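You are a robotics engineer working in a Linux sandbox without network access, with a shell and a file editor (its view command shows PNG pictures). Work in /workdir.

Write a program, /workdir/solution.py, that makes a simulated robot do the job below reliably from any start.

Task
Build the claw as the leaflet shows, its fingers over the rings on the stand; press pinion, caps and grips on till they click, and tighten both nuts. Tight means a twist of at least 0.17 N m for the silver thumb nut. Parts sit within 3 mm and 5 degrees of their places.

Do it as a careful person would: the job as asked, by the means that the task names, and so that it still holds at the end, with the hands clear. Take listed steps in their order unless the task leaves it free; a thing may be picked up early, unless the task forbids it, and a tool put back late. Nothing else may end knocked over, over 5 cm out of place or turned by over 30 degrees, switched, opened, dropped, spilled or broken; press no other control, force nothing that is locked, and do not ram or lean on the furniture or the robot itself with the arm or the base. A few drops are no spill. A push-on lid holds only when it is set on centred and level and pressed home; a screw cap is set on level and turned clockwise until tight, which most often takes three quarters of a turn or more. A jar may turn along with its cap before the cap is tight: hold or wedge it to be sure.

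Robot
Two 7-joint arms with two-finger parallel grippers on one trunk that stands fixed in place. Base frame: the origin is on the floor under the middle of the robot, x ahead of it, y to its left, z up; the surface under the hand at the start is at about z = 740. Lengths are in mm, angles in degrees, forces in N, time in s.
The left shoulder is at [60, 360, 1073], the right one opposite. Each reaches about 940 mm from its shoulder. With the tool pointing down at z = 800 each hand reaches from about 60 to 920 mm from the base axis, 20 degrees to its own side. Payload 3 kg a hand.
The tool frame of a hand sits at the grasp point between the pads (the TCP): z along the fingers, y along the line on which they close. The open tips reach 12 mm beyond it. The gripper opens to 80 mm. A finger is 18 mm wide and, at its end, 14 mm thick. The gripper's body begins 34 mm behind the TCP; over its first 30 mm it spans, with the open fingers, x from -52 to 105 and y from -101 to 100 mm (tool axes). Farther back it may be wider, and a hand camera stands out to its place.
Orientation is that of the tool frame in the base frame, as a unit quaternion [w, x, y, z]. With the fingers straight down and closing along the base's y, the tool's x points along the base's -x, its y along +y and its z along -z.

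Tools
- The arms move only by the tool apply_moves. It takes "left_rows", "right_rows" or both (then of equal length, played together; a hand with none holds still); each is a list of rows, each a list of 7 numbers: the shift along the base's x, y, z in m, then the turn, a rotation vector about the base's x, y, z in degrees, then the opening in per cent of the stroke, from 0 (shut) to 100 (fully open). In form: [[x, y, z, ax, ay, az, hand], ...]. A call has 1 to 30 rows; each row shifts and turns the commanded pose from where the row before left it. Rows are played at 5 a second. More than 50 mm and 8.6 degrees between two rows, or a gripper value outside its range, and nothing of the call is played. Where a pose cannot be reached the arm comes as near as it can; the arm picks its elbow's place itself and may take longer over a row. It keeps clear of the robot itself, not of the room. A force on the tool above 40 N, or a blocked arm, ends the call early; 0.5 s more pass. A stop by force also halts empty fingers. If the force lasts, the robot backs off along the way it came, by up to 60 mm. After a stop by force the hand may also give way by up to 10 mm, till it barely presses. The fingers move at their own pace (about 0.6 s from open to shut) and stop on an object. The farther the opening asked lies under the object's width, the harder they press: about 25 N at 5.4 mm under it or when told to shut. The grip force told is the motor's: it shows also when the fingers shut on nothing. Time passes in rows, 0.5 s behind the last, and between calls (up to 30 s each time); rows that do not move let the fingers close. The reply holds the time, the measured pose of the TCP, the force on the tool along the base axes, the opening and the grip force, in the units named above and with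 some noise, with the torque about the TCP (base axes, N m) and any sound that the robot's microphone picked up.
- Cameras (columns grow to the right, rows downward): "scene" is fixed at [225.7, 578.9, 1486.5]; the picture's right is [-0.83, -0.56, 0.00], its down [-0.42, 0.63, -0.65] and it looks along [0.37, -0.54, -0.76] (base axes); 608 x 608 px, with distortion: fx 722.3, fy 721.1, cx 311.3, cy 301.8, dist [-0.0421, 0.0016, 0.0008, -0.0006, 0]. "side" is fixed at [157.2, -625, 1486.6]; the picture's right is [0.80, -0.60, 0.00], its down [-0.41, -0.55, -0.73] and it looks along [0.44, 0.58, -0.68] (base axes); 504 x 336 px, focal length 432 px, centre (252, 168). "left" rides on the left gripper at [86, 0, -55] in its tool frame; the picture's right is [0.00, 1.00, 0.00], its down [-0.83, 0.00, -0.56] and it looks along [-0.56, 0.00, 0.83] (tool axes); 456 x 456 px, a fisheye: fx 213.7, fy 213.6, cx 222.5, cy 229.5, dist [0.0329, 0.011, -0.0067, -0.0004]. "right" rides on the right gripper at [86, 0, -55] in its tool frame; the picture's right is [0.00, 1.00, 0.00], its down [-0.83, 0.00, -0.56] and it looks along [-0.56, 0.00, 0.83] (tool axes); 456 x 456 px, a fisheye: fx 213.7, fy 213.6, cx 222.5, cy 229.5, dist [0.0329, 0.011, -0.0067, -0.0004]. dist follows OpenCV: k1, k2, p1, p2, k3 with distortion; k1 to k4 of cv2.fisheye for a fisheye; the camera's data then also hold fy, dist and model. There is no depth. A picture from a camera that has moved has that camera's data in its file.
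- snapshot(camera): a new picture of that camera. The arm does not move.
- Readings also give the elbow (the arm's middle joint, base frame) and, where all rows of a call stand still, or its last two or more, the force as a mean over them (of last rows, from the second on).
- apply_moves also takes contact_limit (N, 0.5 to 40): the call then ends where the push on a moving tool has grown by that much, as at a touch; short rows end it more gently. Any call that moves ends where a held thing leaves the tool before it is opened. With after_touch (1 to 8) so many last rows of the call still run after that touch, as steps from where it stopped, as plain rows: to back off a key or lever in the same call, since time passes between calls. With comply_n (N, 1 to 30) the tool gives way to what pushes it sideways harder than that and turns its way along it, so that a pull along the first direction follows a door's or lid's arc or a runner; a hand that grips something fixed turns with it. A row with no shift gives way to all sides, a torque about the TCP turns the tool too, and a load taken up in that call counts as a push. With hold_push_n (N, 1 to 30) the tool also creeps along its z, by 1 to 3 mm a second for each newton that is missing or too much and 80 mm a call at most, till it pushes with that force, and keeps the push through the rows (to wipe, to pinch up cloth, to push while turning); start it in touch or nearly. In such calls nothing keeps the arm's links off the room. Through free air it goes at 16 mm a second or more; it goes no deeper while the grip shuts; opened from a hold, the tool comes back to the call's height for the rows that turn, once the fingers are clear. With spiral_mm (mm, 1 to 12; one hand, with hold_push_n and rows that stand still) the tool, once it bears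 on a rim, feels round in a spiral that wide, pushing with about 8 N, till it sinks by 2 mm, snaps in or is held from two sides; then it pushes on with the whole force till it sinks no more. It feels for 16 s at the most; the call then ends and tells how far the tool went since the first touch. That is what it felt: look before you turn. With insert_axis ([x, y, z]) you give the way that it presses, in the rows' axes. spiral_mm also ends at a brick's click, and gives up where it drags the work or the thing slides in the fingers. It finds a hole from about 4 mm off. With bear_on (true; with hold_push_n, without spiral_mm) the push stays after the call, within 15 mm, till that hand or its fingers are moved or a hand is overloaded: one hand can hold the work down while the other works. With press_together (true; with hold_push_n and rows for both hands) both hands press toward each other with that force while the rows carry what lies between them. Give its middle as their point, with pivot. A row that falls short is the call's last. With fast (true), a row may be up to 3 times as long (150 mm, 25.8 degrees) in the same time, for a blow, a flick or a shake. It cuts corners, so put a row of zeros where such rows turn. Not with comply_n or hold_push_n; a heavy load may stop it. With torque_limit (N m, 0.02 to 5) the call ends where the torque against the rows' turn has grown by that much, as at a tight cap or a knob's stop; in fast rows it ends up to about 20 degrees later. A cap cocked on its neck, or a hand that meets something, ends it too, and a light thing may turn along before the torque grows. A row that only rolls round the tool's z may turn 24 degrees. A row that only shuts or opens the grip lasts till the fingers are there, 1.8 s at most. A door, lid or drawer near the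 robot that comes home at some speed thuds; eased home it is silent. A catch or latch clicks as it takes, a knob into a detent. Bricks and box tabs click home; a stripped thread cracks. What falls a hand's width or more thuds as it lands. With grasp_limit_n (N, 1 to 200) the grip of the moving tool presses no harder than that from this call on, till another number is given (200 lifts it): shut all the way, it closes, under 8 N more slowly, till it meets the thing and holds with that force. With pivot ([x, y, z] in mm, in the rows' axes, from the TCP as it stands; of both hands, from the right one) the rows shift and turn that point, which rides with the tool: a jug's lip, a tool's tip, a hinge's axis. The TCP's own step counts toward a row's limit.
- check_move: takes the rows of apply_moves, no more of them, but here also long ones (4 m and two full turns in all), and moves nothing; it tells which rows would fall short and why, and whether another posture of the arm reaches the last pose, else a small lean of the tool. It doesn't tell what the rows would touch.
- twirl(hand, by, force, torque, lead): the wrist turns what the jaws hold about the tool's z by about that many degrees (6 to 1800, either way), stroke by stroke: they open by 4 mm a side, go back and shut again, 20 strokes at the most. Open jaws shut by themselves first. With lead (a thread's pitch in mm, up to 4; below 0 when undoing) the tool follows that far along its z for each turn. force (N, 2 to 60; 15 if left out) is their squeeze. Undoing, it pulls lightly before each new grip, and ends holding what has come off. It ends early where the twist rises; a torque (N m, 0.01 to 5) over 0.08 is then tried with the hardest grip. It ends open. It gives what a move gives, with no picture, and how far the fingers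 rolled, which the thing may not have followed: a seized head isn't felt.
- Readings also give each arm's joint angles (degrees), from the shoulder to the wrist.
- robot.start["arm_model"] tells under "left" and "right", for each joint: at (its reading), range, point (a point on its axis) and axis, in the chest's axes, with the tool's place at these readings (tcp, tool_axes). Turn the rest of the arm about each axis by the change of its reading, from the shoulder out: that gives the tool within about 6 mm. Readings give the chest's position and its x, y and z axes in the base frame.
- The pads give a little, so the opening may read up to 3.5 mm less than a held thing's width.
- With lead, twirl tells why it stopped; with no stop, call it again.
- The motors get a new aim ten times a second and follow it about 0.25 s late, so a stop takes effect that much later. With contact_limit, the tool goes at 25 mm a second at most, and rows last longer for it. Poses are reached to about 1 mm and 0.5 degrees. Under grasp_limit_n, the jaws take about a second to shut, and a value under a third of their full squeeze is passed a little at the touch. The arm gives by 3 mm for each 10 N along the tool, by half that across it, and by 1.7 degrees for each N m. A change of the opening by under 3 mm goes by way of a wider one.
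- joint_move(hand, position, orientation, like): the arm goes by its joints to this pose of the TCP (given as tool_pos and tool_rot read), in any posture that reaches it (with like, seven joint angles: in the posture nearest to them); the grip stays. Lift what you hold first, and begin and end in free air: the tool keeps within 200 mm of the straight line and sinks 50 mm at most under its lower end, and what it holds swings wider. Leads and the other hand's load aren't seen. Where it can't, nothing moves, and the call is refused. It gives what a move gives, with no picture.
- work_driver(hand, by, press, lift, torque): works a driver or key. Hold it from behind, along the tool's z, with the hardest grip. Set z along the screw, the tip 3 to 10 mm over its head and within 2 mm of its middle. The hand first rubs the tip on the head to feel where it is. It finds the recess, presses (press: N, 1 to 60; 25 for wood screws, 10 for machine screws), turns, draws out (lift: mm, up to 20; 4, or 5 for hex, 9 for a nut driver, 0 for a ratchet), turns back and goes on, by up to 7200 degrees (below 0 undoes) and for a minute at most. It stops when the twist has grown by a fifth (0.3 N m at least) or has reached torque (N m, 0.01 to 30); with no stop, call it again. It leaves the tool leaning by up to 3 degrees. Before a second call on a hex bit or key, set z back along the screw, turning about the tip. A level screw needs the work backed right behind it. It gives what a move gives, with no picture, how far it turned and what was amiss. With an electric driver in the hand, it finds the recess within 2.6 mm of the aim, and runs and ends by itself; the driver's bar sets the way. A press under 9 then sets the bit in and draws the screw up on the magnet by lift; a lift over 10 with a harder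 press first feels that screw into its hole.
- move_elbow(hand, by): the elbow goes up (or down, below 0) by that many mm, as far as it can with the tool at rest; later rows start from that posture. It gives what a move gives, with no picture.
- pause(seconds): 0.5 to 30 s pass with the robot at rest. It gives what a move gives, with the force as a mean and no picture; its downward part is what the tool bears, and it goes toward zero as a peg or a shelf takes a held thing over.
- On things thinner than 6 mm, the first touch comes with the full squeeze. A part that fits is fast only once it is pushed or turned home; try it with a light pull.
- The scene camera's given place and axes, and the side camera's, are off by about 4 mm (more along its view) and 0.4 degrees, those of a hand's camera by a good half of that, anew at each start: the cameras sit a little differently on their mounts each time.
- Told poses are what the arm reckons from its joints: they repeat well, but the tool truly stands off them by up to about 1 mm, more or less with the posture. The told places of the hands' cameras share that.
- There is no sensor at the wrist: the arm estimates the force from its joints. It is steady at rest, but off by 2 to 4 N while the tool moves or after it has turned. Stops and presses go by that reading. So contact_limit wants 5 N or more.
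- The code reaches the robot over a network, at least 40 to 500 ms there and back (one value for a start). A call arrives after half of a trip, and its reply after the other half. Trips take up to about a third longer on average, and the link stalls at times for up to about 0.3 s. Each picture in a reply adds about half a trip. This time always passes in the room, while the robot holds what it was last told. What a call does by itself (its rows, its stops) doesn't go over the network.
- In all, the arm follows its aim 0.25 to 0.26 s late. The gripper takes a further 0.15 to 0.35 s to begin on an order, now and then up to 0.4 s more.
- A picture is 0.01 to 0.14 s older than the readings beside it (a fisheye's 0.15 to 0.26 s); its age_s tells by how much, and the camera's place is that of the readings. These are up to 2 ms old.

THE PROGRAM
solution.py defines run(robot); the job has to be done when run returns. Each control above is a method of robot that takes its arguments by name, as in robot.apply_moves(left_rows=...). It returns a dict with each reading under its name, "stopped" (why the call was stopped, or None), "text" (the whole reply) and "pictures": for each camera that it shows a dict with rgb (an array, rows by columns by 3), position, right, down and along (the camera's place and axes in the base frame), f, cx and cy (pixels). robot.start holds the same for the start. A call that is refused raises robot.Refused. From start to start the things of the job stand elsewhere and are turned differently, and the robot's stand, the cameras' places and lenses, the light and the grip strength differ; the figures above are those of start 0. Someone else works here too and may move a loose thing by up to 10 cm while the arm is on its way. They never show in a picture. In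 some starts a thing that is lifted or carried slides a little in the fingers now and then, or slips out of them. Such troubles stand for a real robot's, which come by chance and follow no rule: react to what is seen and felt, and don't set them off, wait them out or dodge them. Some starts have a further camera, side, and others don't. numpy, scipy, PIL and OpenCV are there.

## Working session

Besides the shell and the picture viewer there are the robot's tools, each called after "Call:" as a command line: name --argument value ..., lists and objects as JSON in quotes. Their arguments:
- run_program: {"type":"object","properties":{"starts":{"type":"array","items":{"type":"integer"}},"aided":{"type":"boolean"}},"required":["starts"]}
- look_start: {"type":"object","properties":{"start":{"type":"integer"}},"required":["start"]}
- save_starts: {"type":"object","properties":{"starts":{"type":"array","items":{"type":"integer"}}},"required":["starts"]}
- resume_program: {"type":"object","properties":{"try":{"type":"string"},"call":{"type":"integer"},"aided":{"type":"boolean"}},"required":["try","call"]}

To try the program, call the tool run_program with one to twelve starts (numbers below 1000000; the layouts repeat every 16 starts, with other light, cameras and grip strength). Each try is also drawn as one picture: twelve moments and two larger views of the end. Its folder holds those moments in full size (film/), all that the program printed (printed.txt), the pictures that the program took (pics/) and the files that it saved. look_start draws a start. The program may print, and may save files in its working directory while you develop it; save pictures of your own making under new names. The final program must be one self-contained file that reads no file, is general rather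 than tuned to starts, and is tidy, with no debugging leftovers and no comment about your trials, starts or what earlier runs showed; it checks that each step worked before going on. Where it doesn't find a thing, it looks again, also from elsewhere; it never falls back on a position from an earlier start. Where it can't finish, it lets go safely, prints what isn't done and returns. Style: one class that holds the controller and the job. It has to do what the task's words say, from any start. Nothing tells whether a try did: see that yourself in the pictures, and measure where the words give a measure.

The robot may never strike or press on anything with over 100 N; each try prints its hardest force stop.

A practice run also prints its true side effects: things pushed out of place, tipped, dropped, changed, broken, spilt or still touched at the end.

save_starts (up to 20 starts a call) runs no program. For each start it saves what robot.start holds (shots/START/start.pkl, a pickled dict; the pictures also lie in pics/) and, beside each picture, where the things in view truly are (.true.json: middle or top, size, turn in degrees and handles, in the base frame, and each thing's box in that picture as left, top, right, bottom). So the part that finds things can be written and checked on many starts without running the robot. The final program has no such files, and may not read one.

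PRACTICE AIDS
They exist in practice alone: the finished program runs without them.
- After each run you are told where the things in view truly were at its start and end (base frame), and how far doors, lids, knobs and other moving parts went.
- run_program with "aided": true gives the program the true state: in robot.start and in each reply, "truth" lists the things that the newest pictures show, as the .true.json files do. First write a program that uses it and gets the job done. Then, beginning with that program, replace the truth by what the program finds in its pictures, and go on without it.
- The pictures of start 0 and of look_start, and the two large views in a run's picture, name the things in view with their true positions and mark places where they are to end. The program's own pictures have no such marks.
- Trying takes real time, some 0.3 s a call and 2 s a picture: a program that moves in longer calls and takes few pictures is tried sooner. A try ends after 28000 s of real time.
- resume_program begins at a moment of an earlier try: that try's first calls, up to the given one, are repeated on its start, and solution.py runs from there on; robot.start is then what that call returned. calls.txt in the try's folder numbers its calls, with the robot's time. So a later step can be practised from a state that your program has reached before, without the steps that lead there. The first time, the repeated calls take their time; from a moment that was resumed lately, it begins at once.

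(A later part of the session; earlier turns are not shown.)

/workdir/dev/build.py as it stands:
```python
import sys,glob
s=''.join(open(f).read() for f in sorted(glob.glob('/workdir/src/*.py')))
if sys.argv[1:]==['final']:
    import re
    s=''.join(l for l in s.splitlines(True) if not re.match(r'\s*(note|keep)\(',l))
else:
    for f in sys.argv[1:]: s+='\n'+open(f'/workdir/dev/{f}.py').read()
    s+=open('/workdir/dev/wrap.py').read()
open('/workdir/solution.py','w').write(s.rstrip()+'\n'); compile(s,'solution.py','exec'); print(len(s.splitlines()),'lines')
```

Call:
run_program --starts '[108,109,111,116,118,121,122,123,126,142]'

```text
start 108: the program ran to its end; ended at 1041 s after 498 calls; force stops 0; side effects: none; picture: runs/030_start108/film.png
truly, at the start (base frame, mm): claw body middle [722.0, -6.0, 775.0], turned -92.0 degrees; blue servo middle [470.0, -75.0, 758.0], turned -75.0 degrees; geared arm middle [643.0, 229.0, 756.0], turned 44.0 degrees; straight link middle [752.0, 250.0, 756.0], turned 103.0 degrees; left claw finger middle [680.0, 371.0, 751.0], turned 52.0 degrees; short brass spacer middle [773.0, 129.0, 749.0], turned -76.0 degrees; geared arm middle [513.0, 167.0, 752.0], turned 105.0 degrees; straight link middle [672.0, 163.0, 756.0], turned -93.0 degrees; right claw finger middle [781.0, 173.0, 755.0], turned -90.0 degrees; short brass spacer middle [830.0, -232.0, 749.0], turned 158.0 degrees; claw cover middle [772.0, -284.0, 754.0], turned -90.0 degrees; red pinion middle [667.0, -370.0, 748.0], turned 42.0 degrees; push-on cap middle [622.0, -253.0, 750.0], turned -27.0 degrees; push-on cap middle [655.0, -300.0, 750.0], turned 26.0 degrees; rubber grip middle [841.0, -156.0, 753.0], turned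 -20.0 degrees; silver thumb nut middle [499.0, -210.0, 746.0], turned -11.0 degrees
truly, at the end (base frame, mm): claw body middle [723.0, -5.0, 775.0], turned -93.0 degrees; blue servo middle [636.0, -33.0, 776.0], turned -93.0 degrees; geared arm middle [695.0, 25.0, 800.0], turned -59.0 degrees; straight link middle [735.0, -31.0, 800.0], turned -129.0 degrees; left claw finger middle [770.0, 25.0, 807.0], turned -93.0 degrees; geared arm middle [691.0, -32.0, 800.0], turned -129.0 degrees; straight link middle [738.0, 19.0, 800.0], turned -59.0 degrees; right claw finger middle [766.0, -41.0, 807.0], turned -94.0 degrees; short brass spacer middle [644.0, -1.0, 793.0], turned -40.0 degrees; claw cover middle [689.0, -3.0, 800.0], turned 87.0 degrees; red pinion middle [651.0, -34.0, 796.0], turned -165.0 degrees; push-on cap middle [754.0, -47.0, 810.0], turned 46.0 degrees; push-on cap middle [716.0, -52.0, 810.0], turned 55.0 degrees; rubber grip middle [819.0, 9.0, 814.0], turned -39.0 degrees; silver thumb nut middle [734.0, -6.0, 809.0], turned -32.0 degrees; push-on cap middle [759.0, 32.0, 810.0], turned -29.0 degrees
Setback: the arm is not where it was seen.
The claw is built.

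start 109: the program ran to its end; ended at 1248 s after 564 calls; force stops 0; side effects: none; picture: runs/030_start109/film.png
truly, at the start (base frame, mm): claw body middle [738.0, 22.0, 775.0], turned -91.0 degrees; blue servo middle [546.0, -67.0, 758.0], turned -144.0 degrees; geared arm middle [662.0, 328.0, 756.0], turned -90.0 degrees; straight link middle [508.0, 254.0, 752.0], turned 94.0 degrees; left claw finger middle [817.0, 444.0, 751.0], turned 72.0 degrees; short brass spacer middle [531.0, -155.0, 745.0], turned -103.0 degrees; geared arm middle [480.0, 89.0, 752.0], turned 88.0 degrees; straight link middle [570.0, 435.0, 752.0], turned 176.0 degrees; right claw finger middle [718.0, 228.0, 755.0], turned -177.0 degrees; short brass spacer middle [600.0, -343.0, 745.0], turned 26.0 degrees; claw cover middle [772.0, -234.0, 754.0], turned -90.0 degrees; red pinion middle [501.0, -268.0, 748.0], turned 38.0 degrees; push-on cap middle [656.0, 229.0, 750.0], turned 122.0 degrees; push-on cap middle [877.0, -168.0, 746.0], turned -162.0 degrees; rubber grip middle [634.0, -118.0, 753.0], turned 149.0 degrees; silver thumb nut middle [815.0, -313.0, 746.0], turned 171.0 degrees
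truly, at the end (base frame, mm): claw body middle [738.0, 24.0, 775.0], turned -92.0 degrees; blue servo middle [652.0, -6.0, 776.0], turned -91.0 degrees; geared arm middle [708.0, -4.0, 800.0], turned -125.0 degrees; straight link middle [753.0, 48.0, 800.0], turned -58.0 degrees; left claw finger middle [786.0, 55.0, 807.0], turned -91.0 degrees; short brass spacer middle [750.0, 24.0, 793.0], turned -13.0 degrees; geared arm middle [710.0, 53.0, 800.0], turned -58.0 degrees; straight link middle [751.0, -2.0, 800.0], turned -125.0 degrees; right claw finger middle [783.0, -11.0, 807.0], turned -92.0 degrees; short brass spacer middle [659.0, 25.0, 793.0], turned 146.0 degrees; claw cover middle [705.0, 24.0, 800.0], turned 88.0 degrees; red pinion middle [668.0, -7.0, 796.0], turned 161.0 degrees; push-on cap middle [774.0, 62.0, 810.0], turned 120.0 degrees; push-on cap middle [736.0, 70.0, 810.0], turned -163.0 degrees; rubber grip middle [833.0, 1.0, 814.0], turned -79.0 degrees; silver thumb nut middle [749.0, 23.0, 809.0], turned 111.0 degrees
Setback: the arm is not where it was seen.
The claw is built.

start 111: the program ran to its end; ended at 1264 s after 549 calls; force stops 0; side effects: none; picture: runs/030_start111/film.png
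truly, at the start (base frame, mm): claw body middle [679.0, 55.0, 775.0], turned -87.0 degrees; blue servo middle [387.0, -165.0, 758.0], turned 168.0 degrees; geared arm middle [785.0, 406.0, 752.0], turned 53.0 degrees; straight link middle [406.0, 254.0, 752.0], turned 83.0 degrees; left claw finger middle [731.0, 301.0, 755.0], turned -90.0 degrees; short brass spacer middle [645.0, -300.0, 745.0], turned -126.0 degrees; geared arm middle [485.0, 75.0, 752.0], turned -1.0 degrees; straight link middle [715.0, 173.0, 756.0], turned -108.0 degrees; right claw finger middle [731.0, 223.0, 755.0], turned -90.0 degrees; short brass spacer middle [614.0, -370.0, 745.0], turned -54.0 degrees; claw cover middle [722.0, -234.0, 754.0], turned -90.0 degrees; red pinion middle [714.0, -114.0, 752.0], turned -46.0 degrees; push-on cap middle [612.0, -321.0, 746.0], turned -47.0 degrees; push-on cap middle [474.0, -55.0, 746.0], turned -164.0 degrees; rubber grip middle [715.0, -169.0, 753.0], turned 68.0 degrees; silver thumb nut middle [586.0, -210.0, 750.0], turned -61.0 degrees
truly, at the end (base frame, mm): claw body middle [679.0, 56.0, 775.0], turned -88.0 degrees; blue servo middle [595.0, 20.0, 776.0], turned -88.0 degrees; geared arm middle [650.0, 26.0, 800.0], turned -124.0 degrees; straight link middle [693.0, 31.0, 800.0], turned -123.0 degrees; left claw finger middle [722.0, 91.0, 807.0], turned -88.0 degrees; geared arm middle [648.0, 83.0, 800.0], turned -52.0 degrees; straight link middle [691.0, 82.0, 800.0], turned -53.0 degrees; right claw finger middle [725.0, 24.0, 807.0], turned -87.0 degrees; claw cover middle [645.0, 54.0, 800.0], turned 93.0 degrees; red pinion middle [611.0, 20.0, 796.0], turned 93.0 degrees; push-on cap middle [673.0, 103.0,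 810.0], turned 1.0 degrees; push-on cap middle [714.0, 17.0, 810.0], turned -147.0 degrees; rubber grip middle [772.0, 80.0, 814.0], turned 44.0 degrees; silver thumb nut middle [690.0, 56.0, 809.0], turned -60.0 degrees; push-on cap middle [711.0, 97.0, 810.0], turned -37.0 degrees; push-on cap middle [676.0, 8.0, 810.0], turned -86.0 degrees
Setback: the cap is not where it was seen.
The claw is built.

start 116: the program ran to its end; ended at 1101 s after 536 calls; force stops 0; side effects: none; picture: runs/030_start116/film.png
truly, at the start (base frame, mm): claw body middle [673.0, -67.0, 775.0], turned -89.0 degrees; blue servo middle [585.0, -472.0, 758.0], turned -55.0 degrees; geared arm middle [609.0, 362.0, 752.0], turned 70.0 degrees; straight link middle [509.0, 194.0, 752.0], turned 114.0 degrees; left claw finger middle [731.0, 201.0, 755.0], turned -90.0 degrees; short brass spacer middle [790.0, -256.0, 749.0], turned 149.0 degrees; geared arm middle [426.0, 210.0, 752.0], turned 155.0 degrees; straight link middle [753.0, 258.0, 756.0], turned 97.0 degrees; right claw finger middle [650.0, 119.0, 755.0], turned 81.0 degrees; short brass spacer middle [750.0, -398.0, 745.0], turned 179.0 degrees; claw cover middle [722.0, -334.0, 754.0], turned -90.0 degrees; red pinion middle [680.0, -417.0, 748.0], turned -168.0 degrees; push-on cap middle [508.0, -290.0, 746.0], turned -96.0 degrees; rubber grip middle [516.0, -47.0, 749.0], turned 32.0 degrees; silver thumb nut middle [628.0, -204.0, 750.0], turned 7.0 degrees; push-on cap middle [456.0, -91.0, 746.0], turned -53.0 degrees
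truly, at the end (base frame, mm): claw body middle [673.0, -63.0, 775.0], turned -91.0 degrees; blue servo middle [588.0, -94.0, 776.0], turned -91.0 degrees; geared arm middle [643.0, -91.0, 800.0], turned -126.0 degrees; straight link middle [687.0, -39.0, 800.0], turned -57.0 degrees; left claw finger middle [720.0, -31.0, 807.0], turned -91.0 degrees; geared arm middle [644.0, -34.0, 800.0], turned -57.0 degrees; straight link middle [686.0, -89.0, 800.0], turned -126.0 degrees; right claw finger middle [718.0, -97.0, 807.0], turned -92.0 degrees; claw cover middle [640.0, -62.0, 800.0], turned 89.0 degrees; red pinion middle [603.0, -94.0, 796.0], turned -19.0 degrees; push-on cap middle [671.0, -17.0, 810.0], turned -67.0 degrees; push-on cap middle [668.0, -110.0, 810.0], turned 178.0 degrees; rubber grip middle [768.0, -85.0, 814.0], turned -105.0 degrees; silver thumb nut middle [595.0, -61.0, 809.0], turned 93.0 degrees; push-on cap middle [706.0, -103.0, 810.0], turned -69.0 degrees; push-on cap middle [708.0, -25.0, 810.0], turned -58.0 degrees
Setback: the spacer is not where it was seen.
The claw is built.

start 118: the program ran to its end; ended at 1077 s after 533 calls; force stops 0; side effects: none; picture: runs/030_start118/film.png
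truly, at the start (base frame, mm): claw body middle [700.0, 36.0, 775.0], turned -88.0 degrees; blue servo middle [775.0, -142.0, 762.0], turned 13.0 degrees; geared arm middle [611.0, 431.0, 752.0], turned -123.0 degrees; straight link middle [722.0, 308.0, 756.0], turned -68.0 degrees; left claw finger middle [815.0, 359.0, 751.0], turned -159.0 degrees; short brass spacer middle [789.0, 137.0, 745.0], turned -45.0 degrees; geared arm middle [612.0, 262.0, 756.0], turned -90.0 degrees; straight link middle [520.0, 225.0, 752.0], turned 134.0 degrees; right claw finger middle [731.0, 223.0, 755.0], turned -90.0 degrees; short brass spacer middle [571.0, -316.0, 745.0], turned -64.0 degrees; claw cover middle [722.0, -234.0, 754.0], turned -90.0 degrees; red pinion middle [509.0, 66.0, 748.0], turned 73.0 degrees; push-on cap middle [461.0, -315.0, 746.0], turned 33.0 degrees; push-on cap middle [498.0, 18.0, 746.0], turned 108.0 degrees; rubber grip middle [589.0, -173.0, 753.0], turned -4.0 degrees; silver thumb nut middle [584.0, -88.0, 750.0], turned 73.0 degrees
truly, at the end (base frame, mm): claw body middle [662.0, 37.0, 775.0], turned -89.0 degrees; blue servo middle [578.0, 3.0, 776.0], turned -89.0 degrees; geared arm middle [632.0, 7.0, 800.0], turned -125.0 degrees; straight link middle [675.0, 12.0, 800.0], turned -125.0 degrees; left claw finger middle [707.0, 70.0, 807.0], turned -88.0 degrees; geared arm middle [632.0, 65.0, 800.0], turned -55.0 degrees; straight link middle [675.0, 62.0, 800.0], turned -55.0 degrees; right claw finger middle [707.0, 4.0, 807.0], turned -88.0 degrees; claw cover middle [629.0, 36.0, 800.0], turned 91.0 degrees; red pinion middle [593.0, 3.0, 796.0], turned -16.0 degrees; push-on cap middle [658.0, -11.0, 810.0], turned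 63.0 degrees; push-on cap middle [696.0, 76.0, 810.0], turned 153.0 degrees; rubber grip middle [756.0, 20.0, 814.0], turned -62.0 degrees; silver thumb nut middle [583.0, 35.0, 809.0], turned 134.0 degrees; push-on cap middle [657.0, 83.0, 810.0], turned -62.0 degrees; push-on cap middle [696.0, -3.0, 810.0], turned -6.0 degrees
Setback: the nut is not where it was seen.
The claw is built.

start 121: the program ran to its end; ended at 1111 s after 550 calls; force stops 0; side effects: none; picture: runs/030_start121/film.png
truly, at the start (base frame, mm): claw body middle [723.0, -10.0, 775.0], turned -90.0 degrees; blue servo middle [658.0, -146.0, 762.0], turned 133.0 degrees; geared arm middle [531.0, 120.0, 752.0], turned 11.0 degrees; straight link middle [584.0, 356.0, 752.0], turned -38.0 degrees; left claw finger middle [810.0, 178.0, 755.0], turned 67.0 degrees; short brass spacer middle [741.0, -367.0, 745.0], turned 172.0 degrees; geared arm middle [662.0, 174.0, 756.0], turned 98.0 degrees; straight link middle [507.0, 18.0, 752.0], turned 114.0 degrees; right claw finger middle [831.0, 359.0, 751.0], turned -116.0 degrees; short brass spacer middle [870.0, -80.0, 745.0], turned 4.0 degrees; claw cover middle [772.0, -284.0, 754.0], turned -90.0 degrees; red pinion middle [653.0, -367.0, 748.0], turned 131.0 degrees; push-on cap middle [550.0, -90.0, 746.0], turned -77.0 degrees; push-on cap middle [584.0, -380.0, 746.0], turned -11.0 degrees; rubber grip middle [475.0, -206.0, 749.0], turned -64.0 degrees; silver thumb nut middle [503.0, -103.0, 746.0], turned 129.0 degrees
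truly, at the end (base frame, mm): claw body middle [684.0, -10.0, 775.0], turned -91.0 degrees; blue servo middle [598.0, -41.0, 776.0], turned -91.0 degrees; geared arm middle [653.0, -38.0, 800.0], turned -125.0 degrees; straight link middle [697.0, -35.0, 800.0], turned -125.0 degrees; left claw finger middle [730.0, 22.0, 807.0], turned -91.0 degrees; geared arm middle [654.0, 19.0, 800.0], turned -56.0 degrees; straight link middle [698.0, 15.0, 800.0], turned -57.0 degrees; right claw finger middle [729.0, -44.0, 807.0], turned -91.0 degrees; claw cover middle [649.0, -10.0, 800.0], turned 89.0 degrees; red pinion middle [613.0, -42.0, 796.0], turned -91.0 degrees; push-on cap middle [717.0, -49.0, 810.0], turned -32.0 degrees; push-on cap middle [681.0, 37.0, 810.0], turned 35.0 degrees; rubber grip middle [779.0, -31.0, 814.0], turned -140.0 degrees; silver thumb nut middle [605.0, -9.0, 809.0], turned -169.0 degrees; push-on cap middle [719.0, 28.0, 810.0], turned -60.0 degrees; push-on cap middle [679.0, -56.0, 810.0], turned -13.0 degrees
Setback: the cap is not where it was seen.
The claw is built.

start 122: the program ran to its end; ended at 1301 s after 575 calls; force stops 0; side effects: none; picture: runs/030_start122/film.png
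truly, at the start (base frame, mm): claw body middle [794.0, 34.0, 775.0], turned -90.0 degrees; blue servo middle [934.0, -275.0, 758.0], turned -76.0 degrees; geared arm middle [662.0, 420.0, 752.0], turned 24.0 degrees; straight link middle [604.0, 53.0, 752.0], turned -116.0 degrees; left claw finger middle [844.0, 244.0, 755.0], turned 84.0 degrees; short brass spacer middle [679.0, -333.0, 745.0], turned -170.0 degrees; geared arm middle [712.0, 262.0, 756.0], turned -90.0 degrees; straight link middle [700.0, 320.0, 756.0], turned 95.0 degrees; right claw finger middle [546.0, 238.0, 751.0], turned -25.0 degrees; short brass spacer middle [540.0, -214.0, 745.0], turned 80.0 degrees; claw cover middle [822.0, -234.0, 754.0], turned -90.0 degrees; red pinion middle [888.0, 168.0, 752.0], turned -113.0 degrees; push-on cap middle [794.0, 135.0, 746.0], turned -52.0 degrees; push-on cap middle [775.0, -139.0, 750.0], turned -124.0 degrees; rubber grip middle [788.0, 188.0, 753.0], turned 134.0 degrees; silver thumb nut middle [747.0, -322.0, 746.0], turned -108.0 degrees
truly, at the end (base frame, mm): claw body middle [756.0, 34.0, 775.0], turned -90.0 degrees; blue servo middle [671.0, 3.0, 776.0], turned -91.0 degrees; geared arm middle [726.0, 6.0, 800.0], turned -125.0 degrees; straight link middle [769.0, 9.0, 800.0], turned -124.0 degrees; left claw finger middle [801.0, 68.0, 807.0], turned -90.0 degrees; geared arm middle [726.0, 64.0, 800.0], turned -55.0 degrees; straight link middle [769.0, 60.0, 800.0], turned -55.0 degrees; right claw finger middle [801.0, 1.0, 807.0], turned -90.0 degrees; claw cover middle [722.0, 34.0, 800.0], turned 90.0 degrees; red pinion middle [686.0, 2.0, 796.0], turned -54.0 degrees; push-on cap middle [789.0, 74.0, 810.0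], turned -23.0 degrees; push-on cap middle [790.0, -5.0, 810.0], turned -7.0 degrees; rubber grip middle [850.0, 55.0, 814.0], turned 29.0 degrees; silver thumb nut middle [767.0, 34.0, 809.0], turned -104.0 degrees; push-on cap middle [751.0, -12.0, 810.0], turned -48.0 degrees; push-on cap middle [751.0, 82.0, 810.0], turned -29.0 degrees
The claw is built.

start 123: the program ran to its end; ended at 1084 s after 534 calls; force stops 0; side effects: none; picture: runs/030_start123/film.png
truly, at the start (base frame, mm): claw body middle [733.0, 0.0, 775.0], turned -90.0 degrees; blue servo middle [655.0, -173.0, 762.0], turned -49.0 degrees; geared arm middle [538.0, 216.0, 752.0], turned 33.0 degrees; straight link middle [527.0, 49.0, 752.0], turned 81.0 degrees; left claw finger middle [766.0, 228.0, 755.0], turned -165.0 degrees; short brass spacer middle [545.0, -22.0, 745.0], turned -42.0 degrees; geared arm middle [676.0, 192.0, 756.0], turned -76.0 degrees; straight link middle [579.0, 310.0, 752.0], turned 133.0 degrees; right claw finger middle [788.0, 405.0, 751.0], turned -137.0 degrees; short brass spacer middle [840.0, -100.0, 745.0], turned -94.0 degrees; claw cover middle [772.0, -284.0, 754.0], turned -90.0 degrees; red pinion middle [518.0, -130.0, 748.0], turned -122.0 degrees; push-on cap middle [684.0, -423.0, 746.0], turned 28.0 degrees; push-on cap middle [677.0, -114.0, 746.0], turned 119.0 degrees; rubber grip middle [602.0, -368.0, 749.0], turned -40.0 degrees; silver thumb nut middle [612.0, -320.0, 750.0], turned 86.0 degrees
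truly, at the end (base frame, mm): claw body middle [693.0, 2.0, 775.0], turned -90.0 degrees; blue servo middle [608.0, -30.0, 776.0], turned -90.0 degrees; geared arm middle [663.0, -27.0, 800.0], turned -126.0 degrees; straight link middle [707.0, 26.0, 800.0], turned -56.0 degrees; left claw finger middle [739.0, 34.0, 807.0], turned -90.0 degrees; geared arm middle [664.0, 30.0, 800.0], turned -56.0 degrees; straight link middle [706.0, -24.0, 800.0], turned -126.0 degrees; right claw finger middle [738.0, -33.0, 807.0], turned -91.0 degrees; claw cover middle [660.0, 2.0, 800.0], turned 90.0 degrees; red pinion middle [624.0, -30.0, 796.0], turned -18.0 degrees; push-on cap middle [689.0, -46.0, 810.0], turned 57.0 degrees; push-on cap middle [728.0, 40.0, 810.0], turned -153.0 degrees; rubber grip middle [788.0, -20.0, 814.0], turned -71.0 degrees; silver thumb nut middle [614.0, 2.0, 809.0], turned 128.0 degrees; push-on cap middle [726.0, -39.0, 810.0], turned 135.0 degrees; push-on cap middle [690.0, 48.0, 810.0], turned -58.0 degrees
The claw is built.

start 126: the program ran to its end; ended at 1318 s after 611 calls; force stops 0; side effects: none; picture: runs/030_start126/film.png
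truly, at the start (base frame, mm): claw body middle [673.0, 90.0, 775.0], turned -90.0 degrees; blue servo middle [454.0, -2.0, 758.0], turned -9.0 degrees; geared arm middle [481.0, 308.0, 752.0], turned 111.0 degrees; straight link middle [755.0, 475.0, 752.0], turned 174.0 degrees; left claw finger middle [617.0, 262.0, 755.0], turned -6.0 degrees; short brass spacer middle [823.0, 67.0, 745.0], turned -58.0 degrees; geared arm middle [523.0, 405.0, 752.0], turned 30.0 degrees; straight link middle [729.0, 189.0, 752.0], turned 96.0 degrees; right claw finger middle [731.0, 273.0, 755.0], turned -90.0 degrees; short brass spacer middle [588.0, -50.0, 749.0], turned -127.0 degrees; claw cover middle [722.0, -184.0, 754.0], turned -90.0 degrees; red pinion middle [624.0, -320.0, 748.0], turned -151.0 degrees; push-on cap middle [527.0, 210.0, 746.0], turned 25.0 degrees; push-on cap middle [478.0, 112.0, 746.0], turned -24.0 degrees; rubber grip middle [712.0, -112.0, 753.0], turned -137.0 degrees; silver thumb nut middle [583.0, -153.0, 750.0], turned 8.0 degrees
truly, at the end (base frame, mm): claw body middle [632.0, 92.0, 775.0], turned -91.0 degrees; blue servo middle [547.0, 61.0, 776.0], turned -90.0 degrees; geared arm middle [603.0, 121.0, 800.0], turned -57.0 degrees; straight link middle [645.0, 67.0, 800.0], turned -127.0 degrees; left claw finger middle [678.0, 125.0, 807.0], turned -90.0 degrees; geared arm middle [602.0, 64.0, 800.0], turned -127.0 degrees; straight link middle [646.0, 117.0, 800.0], turned -56.0 degrees; right claw finger middle [676.0, 58.0, 807.0], turned -90.0 degrees; claw cover middle [599.0, 92.0, 800.0], turned 89.0 degrees; red pinion middle [562.0, 61.0, 796.0], turned -17.0 degrees; push-on cap middle [667.0, 131.0, 810.0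], turned 8.0 degrees; push-on cap middle [665.0, 52.0, 810.0], turned -56.0 degrees; rubber grip middle [726.0, 72.0, 814.0], turned 164.0 degrees; silver thumb nut middle [553.0, 93.0, 809.0], turned 117.0 degrees; push-on cap middle [629.0, 139.0, 810.0], turned -22.0 degrees; push-on cap middle [627.0, 44.0, 810.0], turned 55.0 degrees
Setback: the pinion is not where it was seen.
Setback: the link lies otherwise than it seemed.
Setback: the cap lies otherwise than it seemed.
Setback: the cap lies otherwise than it seemed.
Setback: the cap lies otherwise than it seemed.
The claw is built.

start 142: the program ran to its end; ended at 1272 s after 576 calls; force stops 0; side effects: none; picture: runs/030_start142/film.png
truly, at the start (base frame, mm): claw body middle [673.0, 90.0, 775.0], turned -90.0 degrees; blue servo middle [454.0, -2.0, 758.0], turned -9.0 degrees; geared arm middle [481.0, 308.0, 752.0], turned 111.0 degrees; straight link middle [755.0, 475.0, 752.0], turned 174.0 degrees; left claw finger middle [617.0, 262.0, 755.0], turned -6.0 degrees; geared arm middle [523.0, 405.0, 752.0], turned 30.0 degrees; straight link middle [729.0, 189.0, 752.0], turned 96.0 degrees; right claw finger middle [731.0, 273.0, 755.0], turned -90.0 degrees; short brass spacer middle [588.0, -50.0, 749.0], turned -127.0 degrees; claw cover middle [722.0, -184.0, 754.0], turned -90.0 degrees; red pinion middle [624.0, -320.0, 748.0], turned -151.0 degrees; push-on cap middle [527.0, 210.0, 746.0], turned 25.0 degrees; push-on cap middle [478.0, 112.0, 746.0], turned -24.0 degrees; rubber grip middle [712.0, -112.0, 753.0], turned -137.0 degrees; silver thumb nut middle [583.0, -153.0, 750.0], turned 8.0 degrees; push-on cap middle [520.0, 86.0, 746.0],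 turned 20.0 degrees
truly, at the end (base frame, mm): claw body middle [632.0, 93.0, 775.0], turned -91.0 degrees; blue servo middle [547.0, 61.0, 776.0], turned -91.0 degrees; geared arm middle [603.0, 122.0, 800.0], turned -56.0 degrees; straight link middle [645.0, 67.0, 800.0], turned -126.0 degrees; left claw finger middle [678.0, 125.0, 807.0], turned -91.0 degrees; geared arm middle [602.0, 64.0, 800.0], turned -127.0 degrees; straight link middle [646.0, 117.0, 800.0], turned -56.0 degrees; right claw finger middle [676.0, 58.0, 807.0], turned -90.0 degrees; claw cover middle [598.0, 93.0, 800.0], turned 89.0 degrees; red pinion middle [563.0, 61.0, 796.0], turned -17.0 degrees; push-on cap middle [667.0, 131.0, 810.0], turned -5.0 degrees; push-on cap middle [665.0, 52.0, 810.0], turned -54.0 degrees; rubber grip middle [726.0, 72.0, 814.0], turned 163.0 degrees; silver thumb nut middle [553.0, 94.0, 809.0], turned 136.0 degrees; push-on cap middle [629.0, 139.0, 810.0], turned -27.0 degrees; push-on cap middle [627.0, 45.0, 810.0], turned 57.0 degrees
Setback: the cap lies otherwise than it seemed.
Setback: the cap lies otherwise than it seemed.
The claw is built.
```

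```bash
cd /workdir && python dev/build.py final && python dev/lint.py; awk 'length>120' solution.py | wc -l; wc -l solution.py; cd dev && python dry.py 3 | tail -2
```

```text
2006 lines
unused def run
unused def __init__
blank def 813
0
2006 solution.py
The claw is built.
799.4000000000029 Counter() []
```

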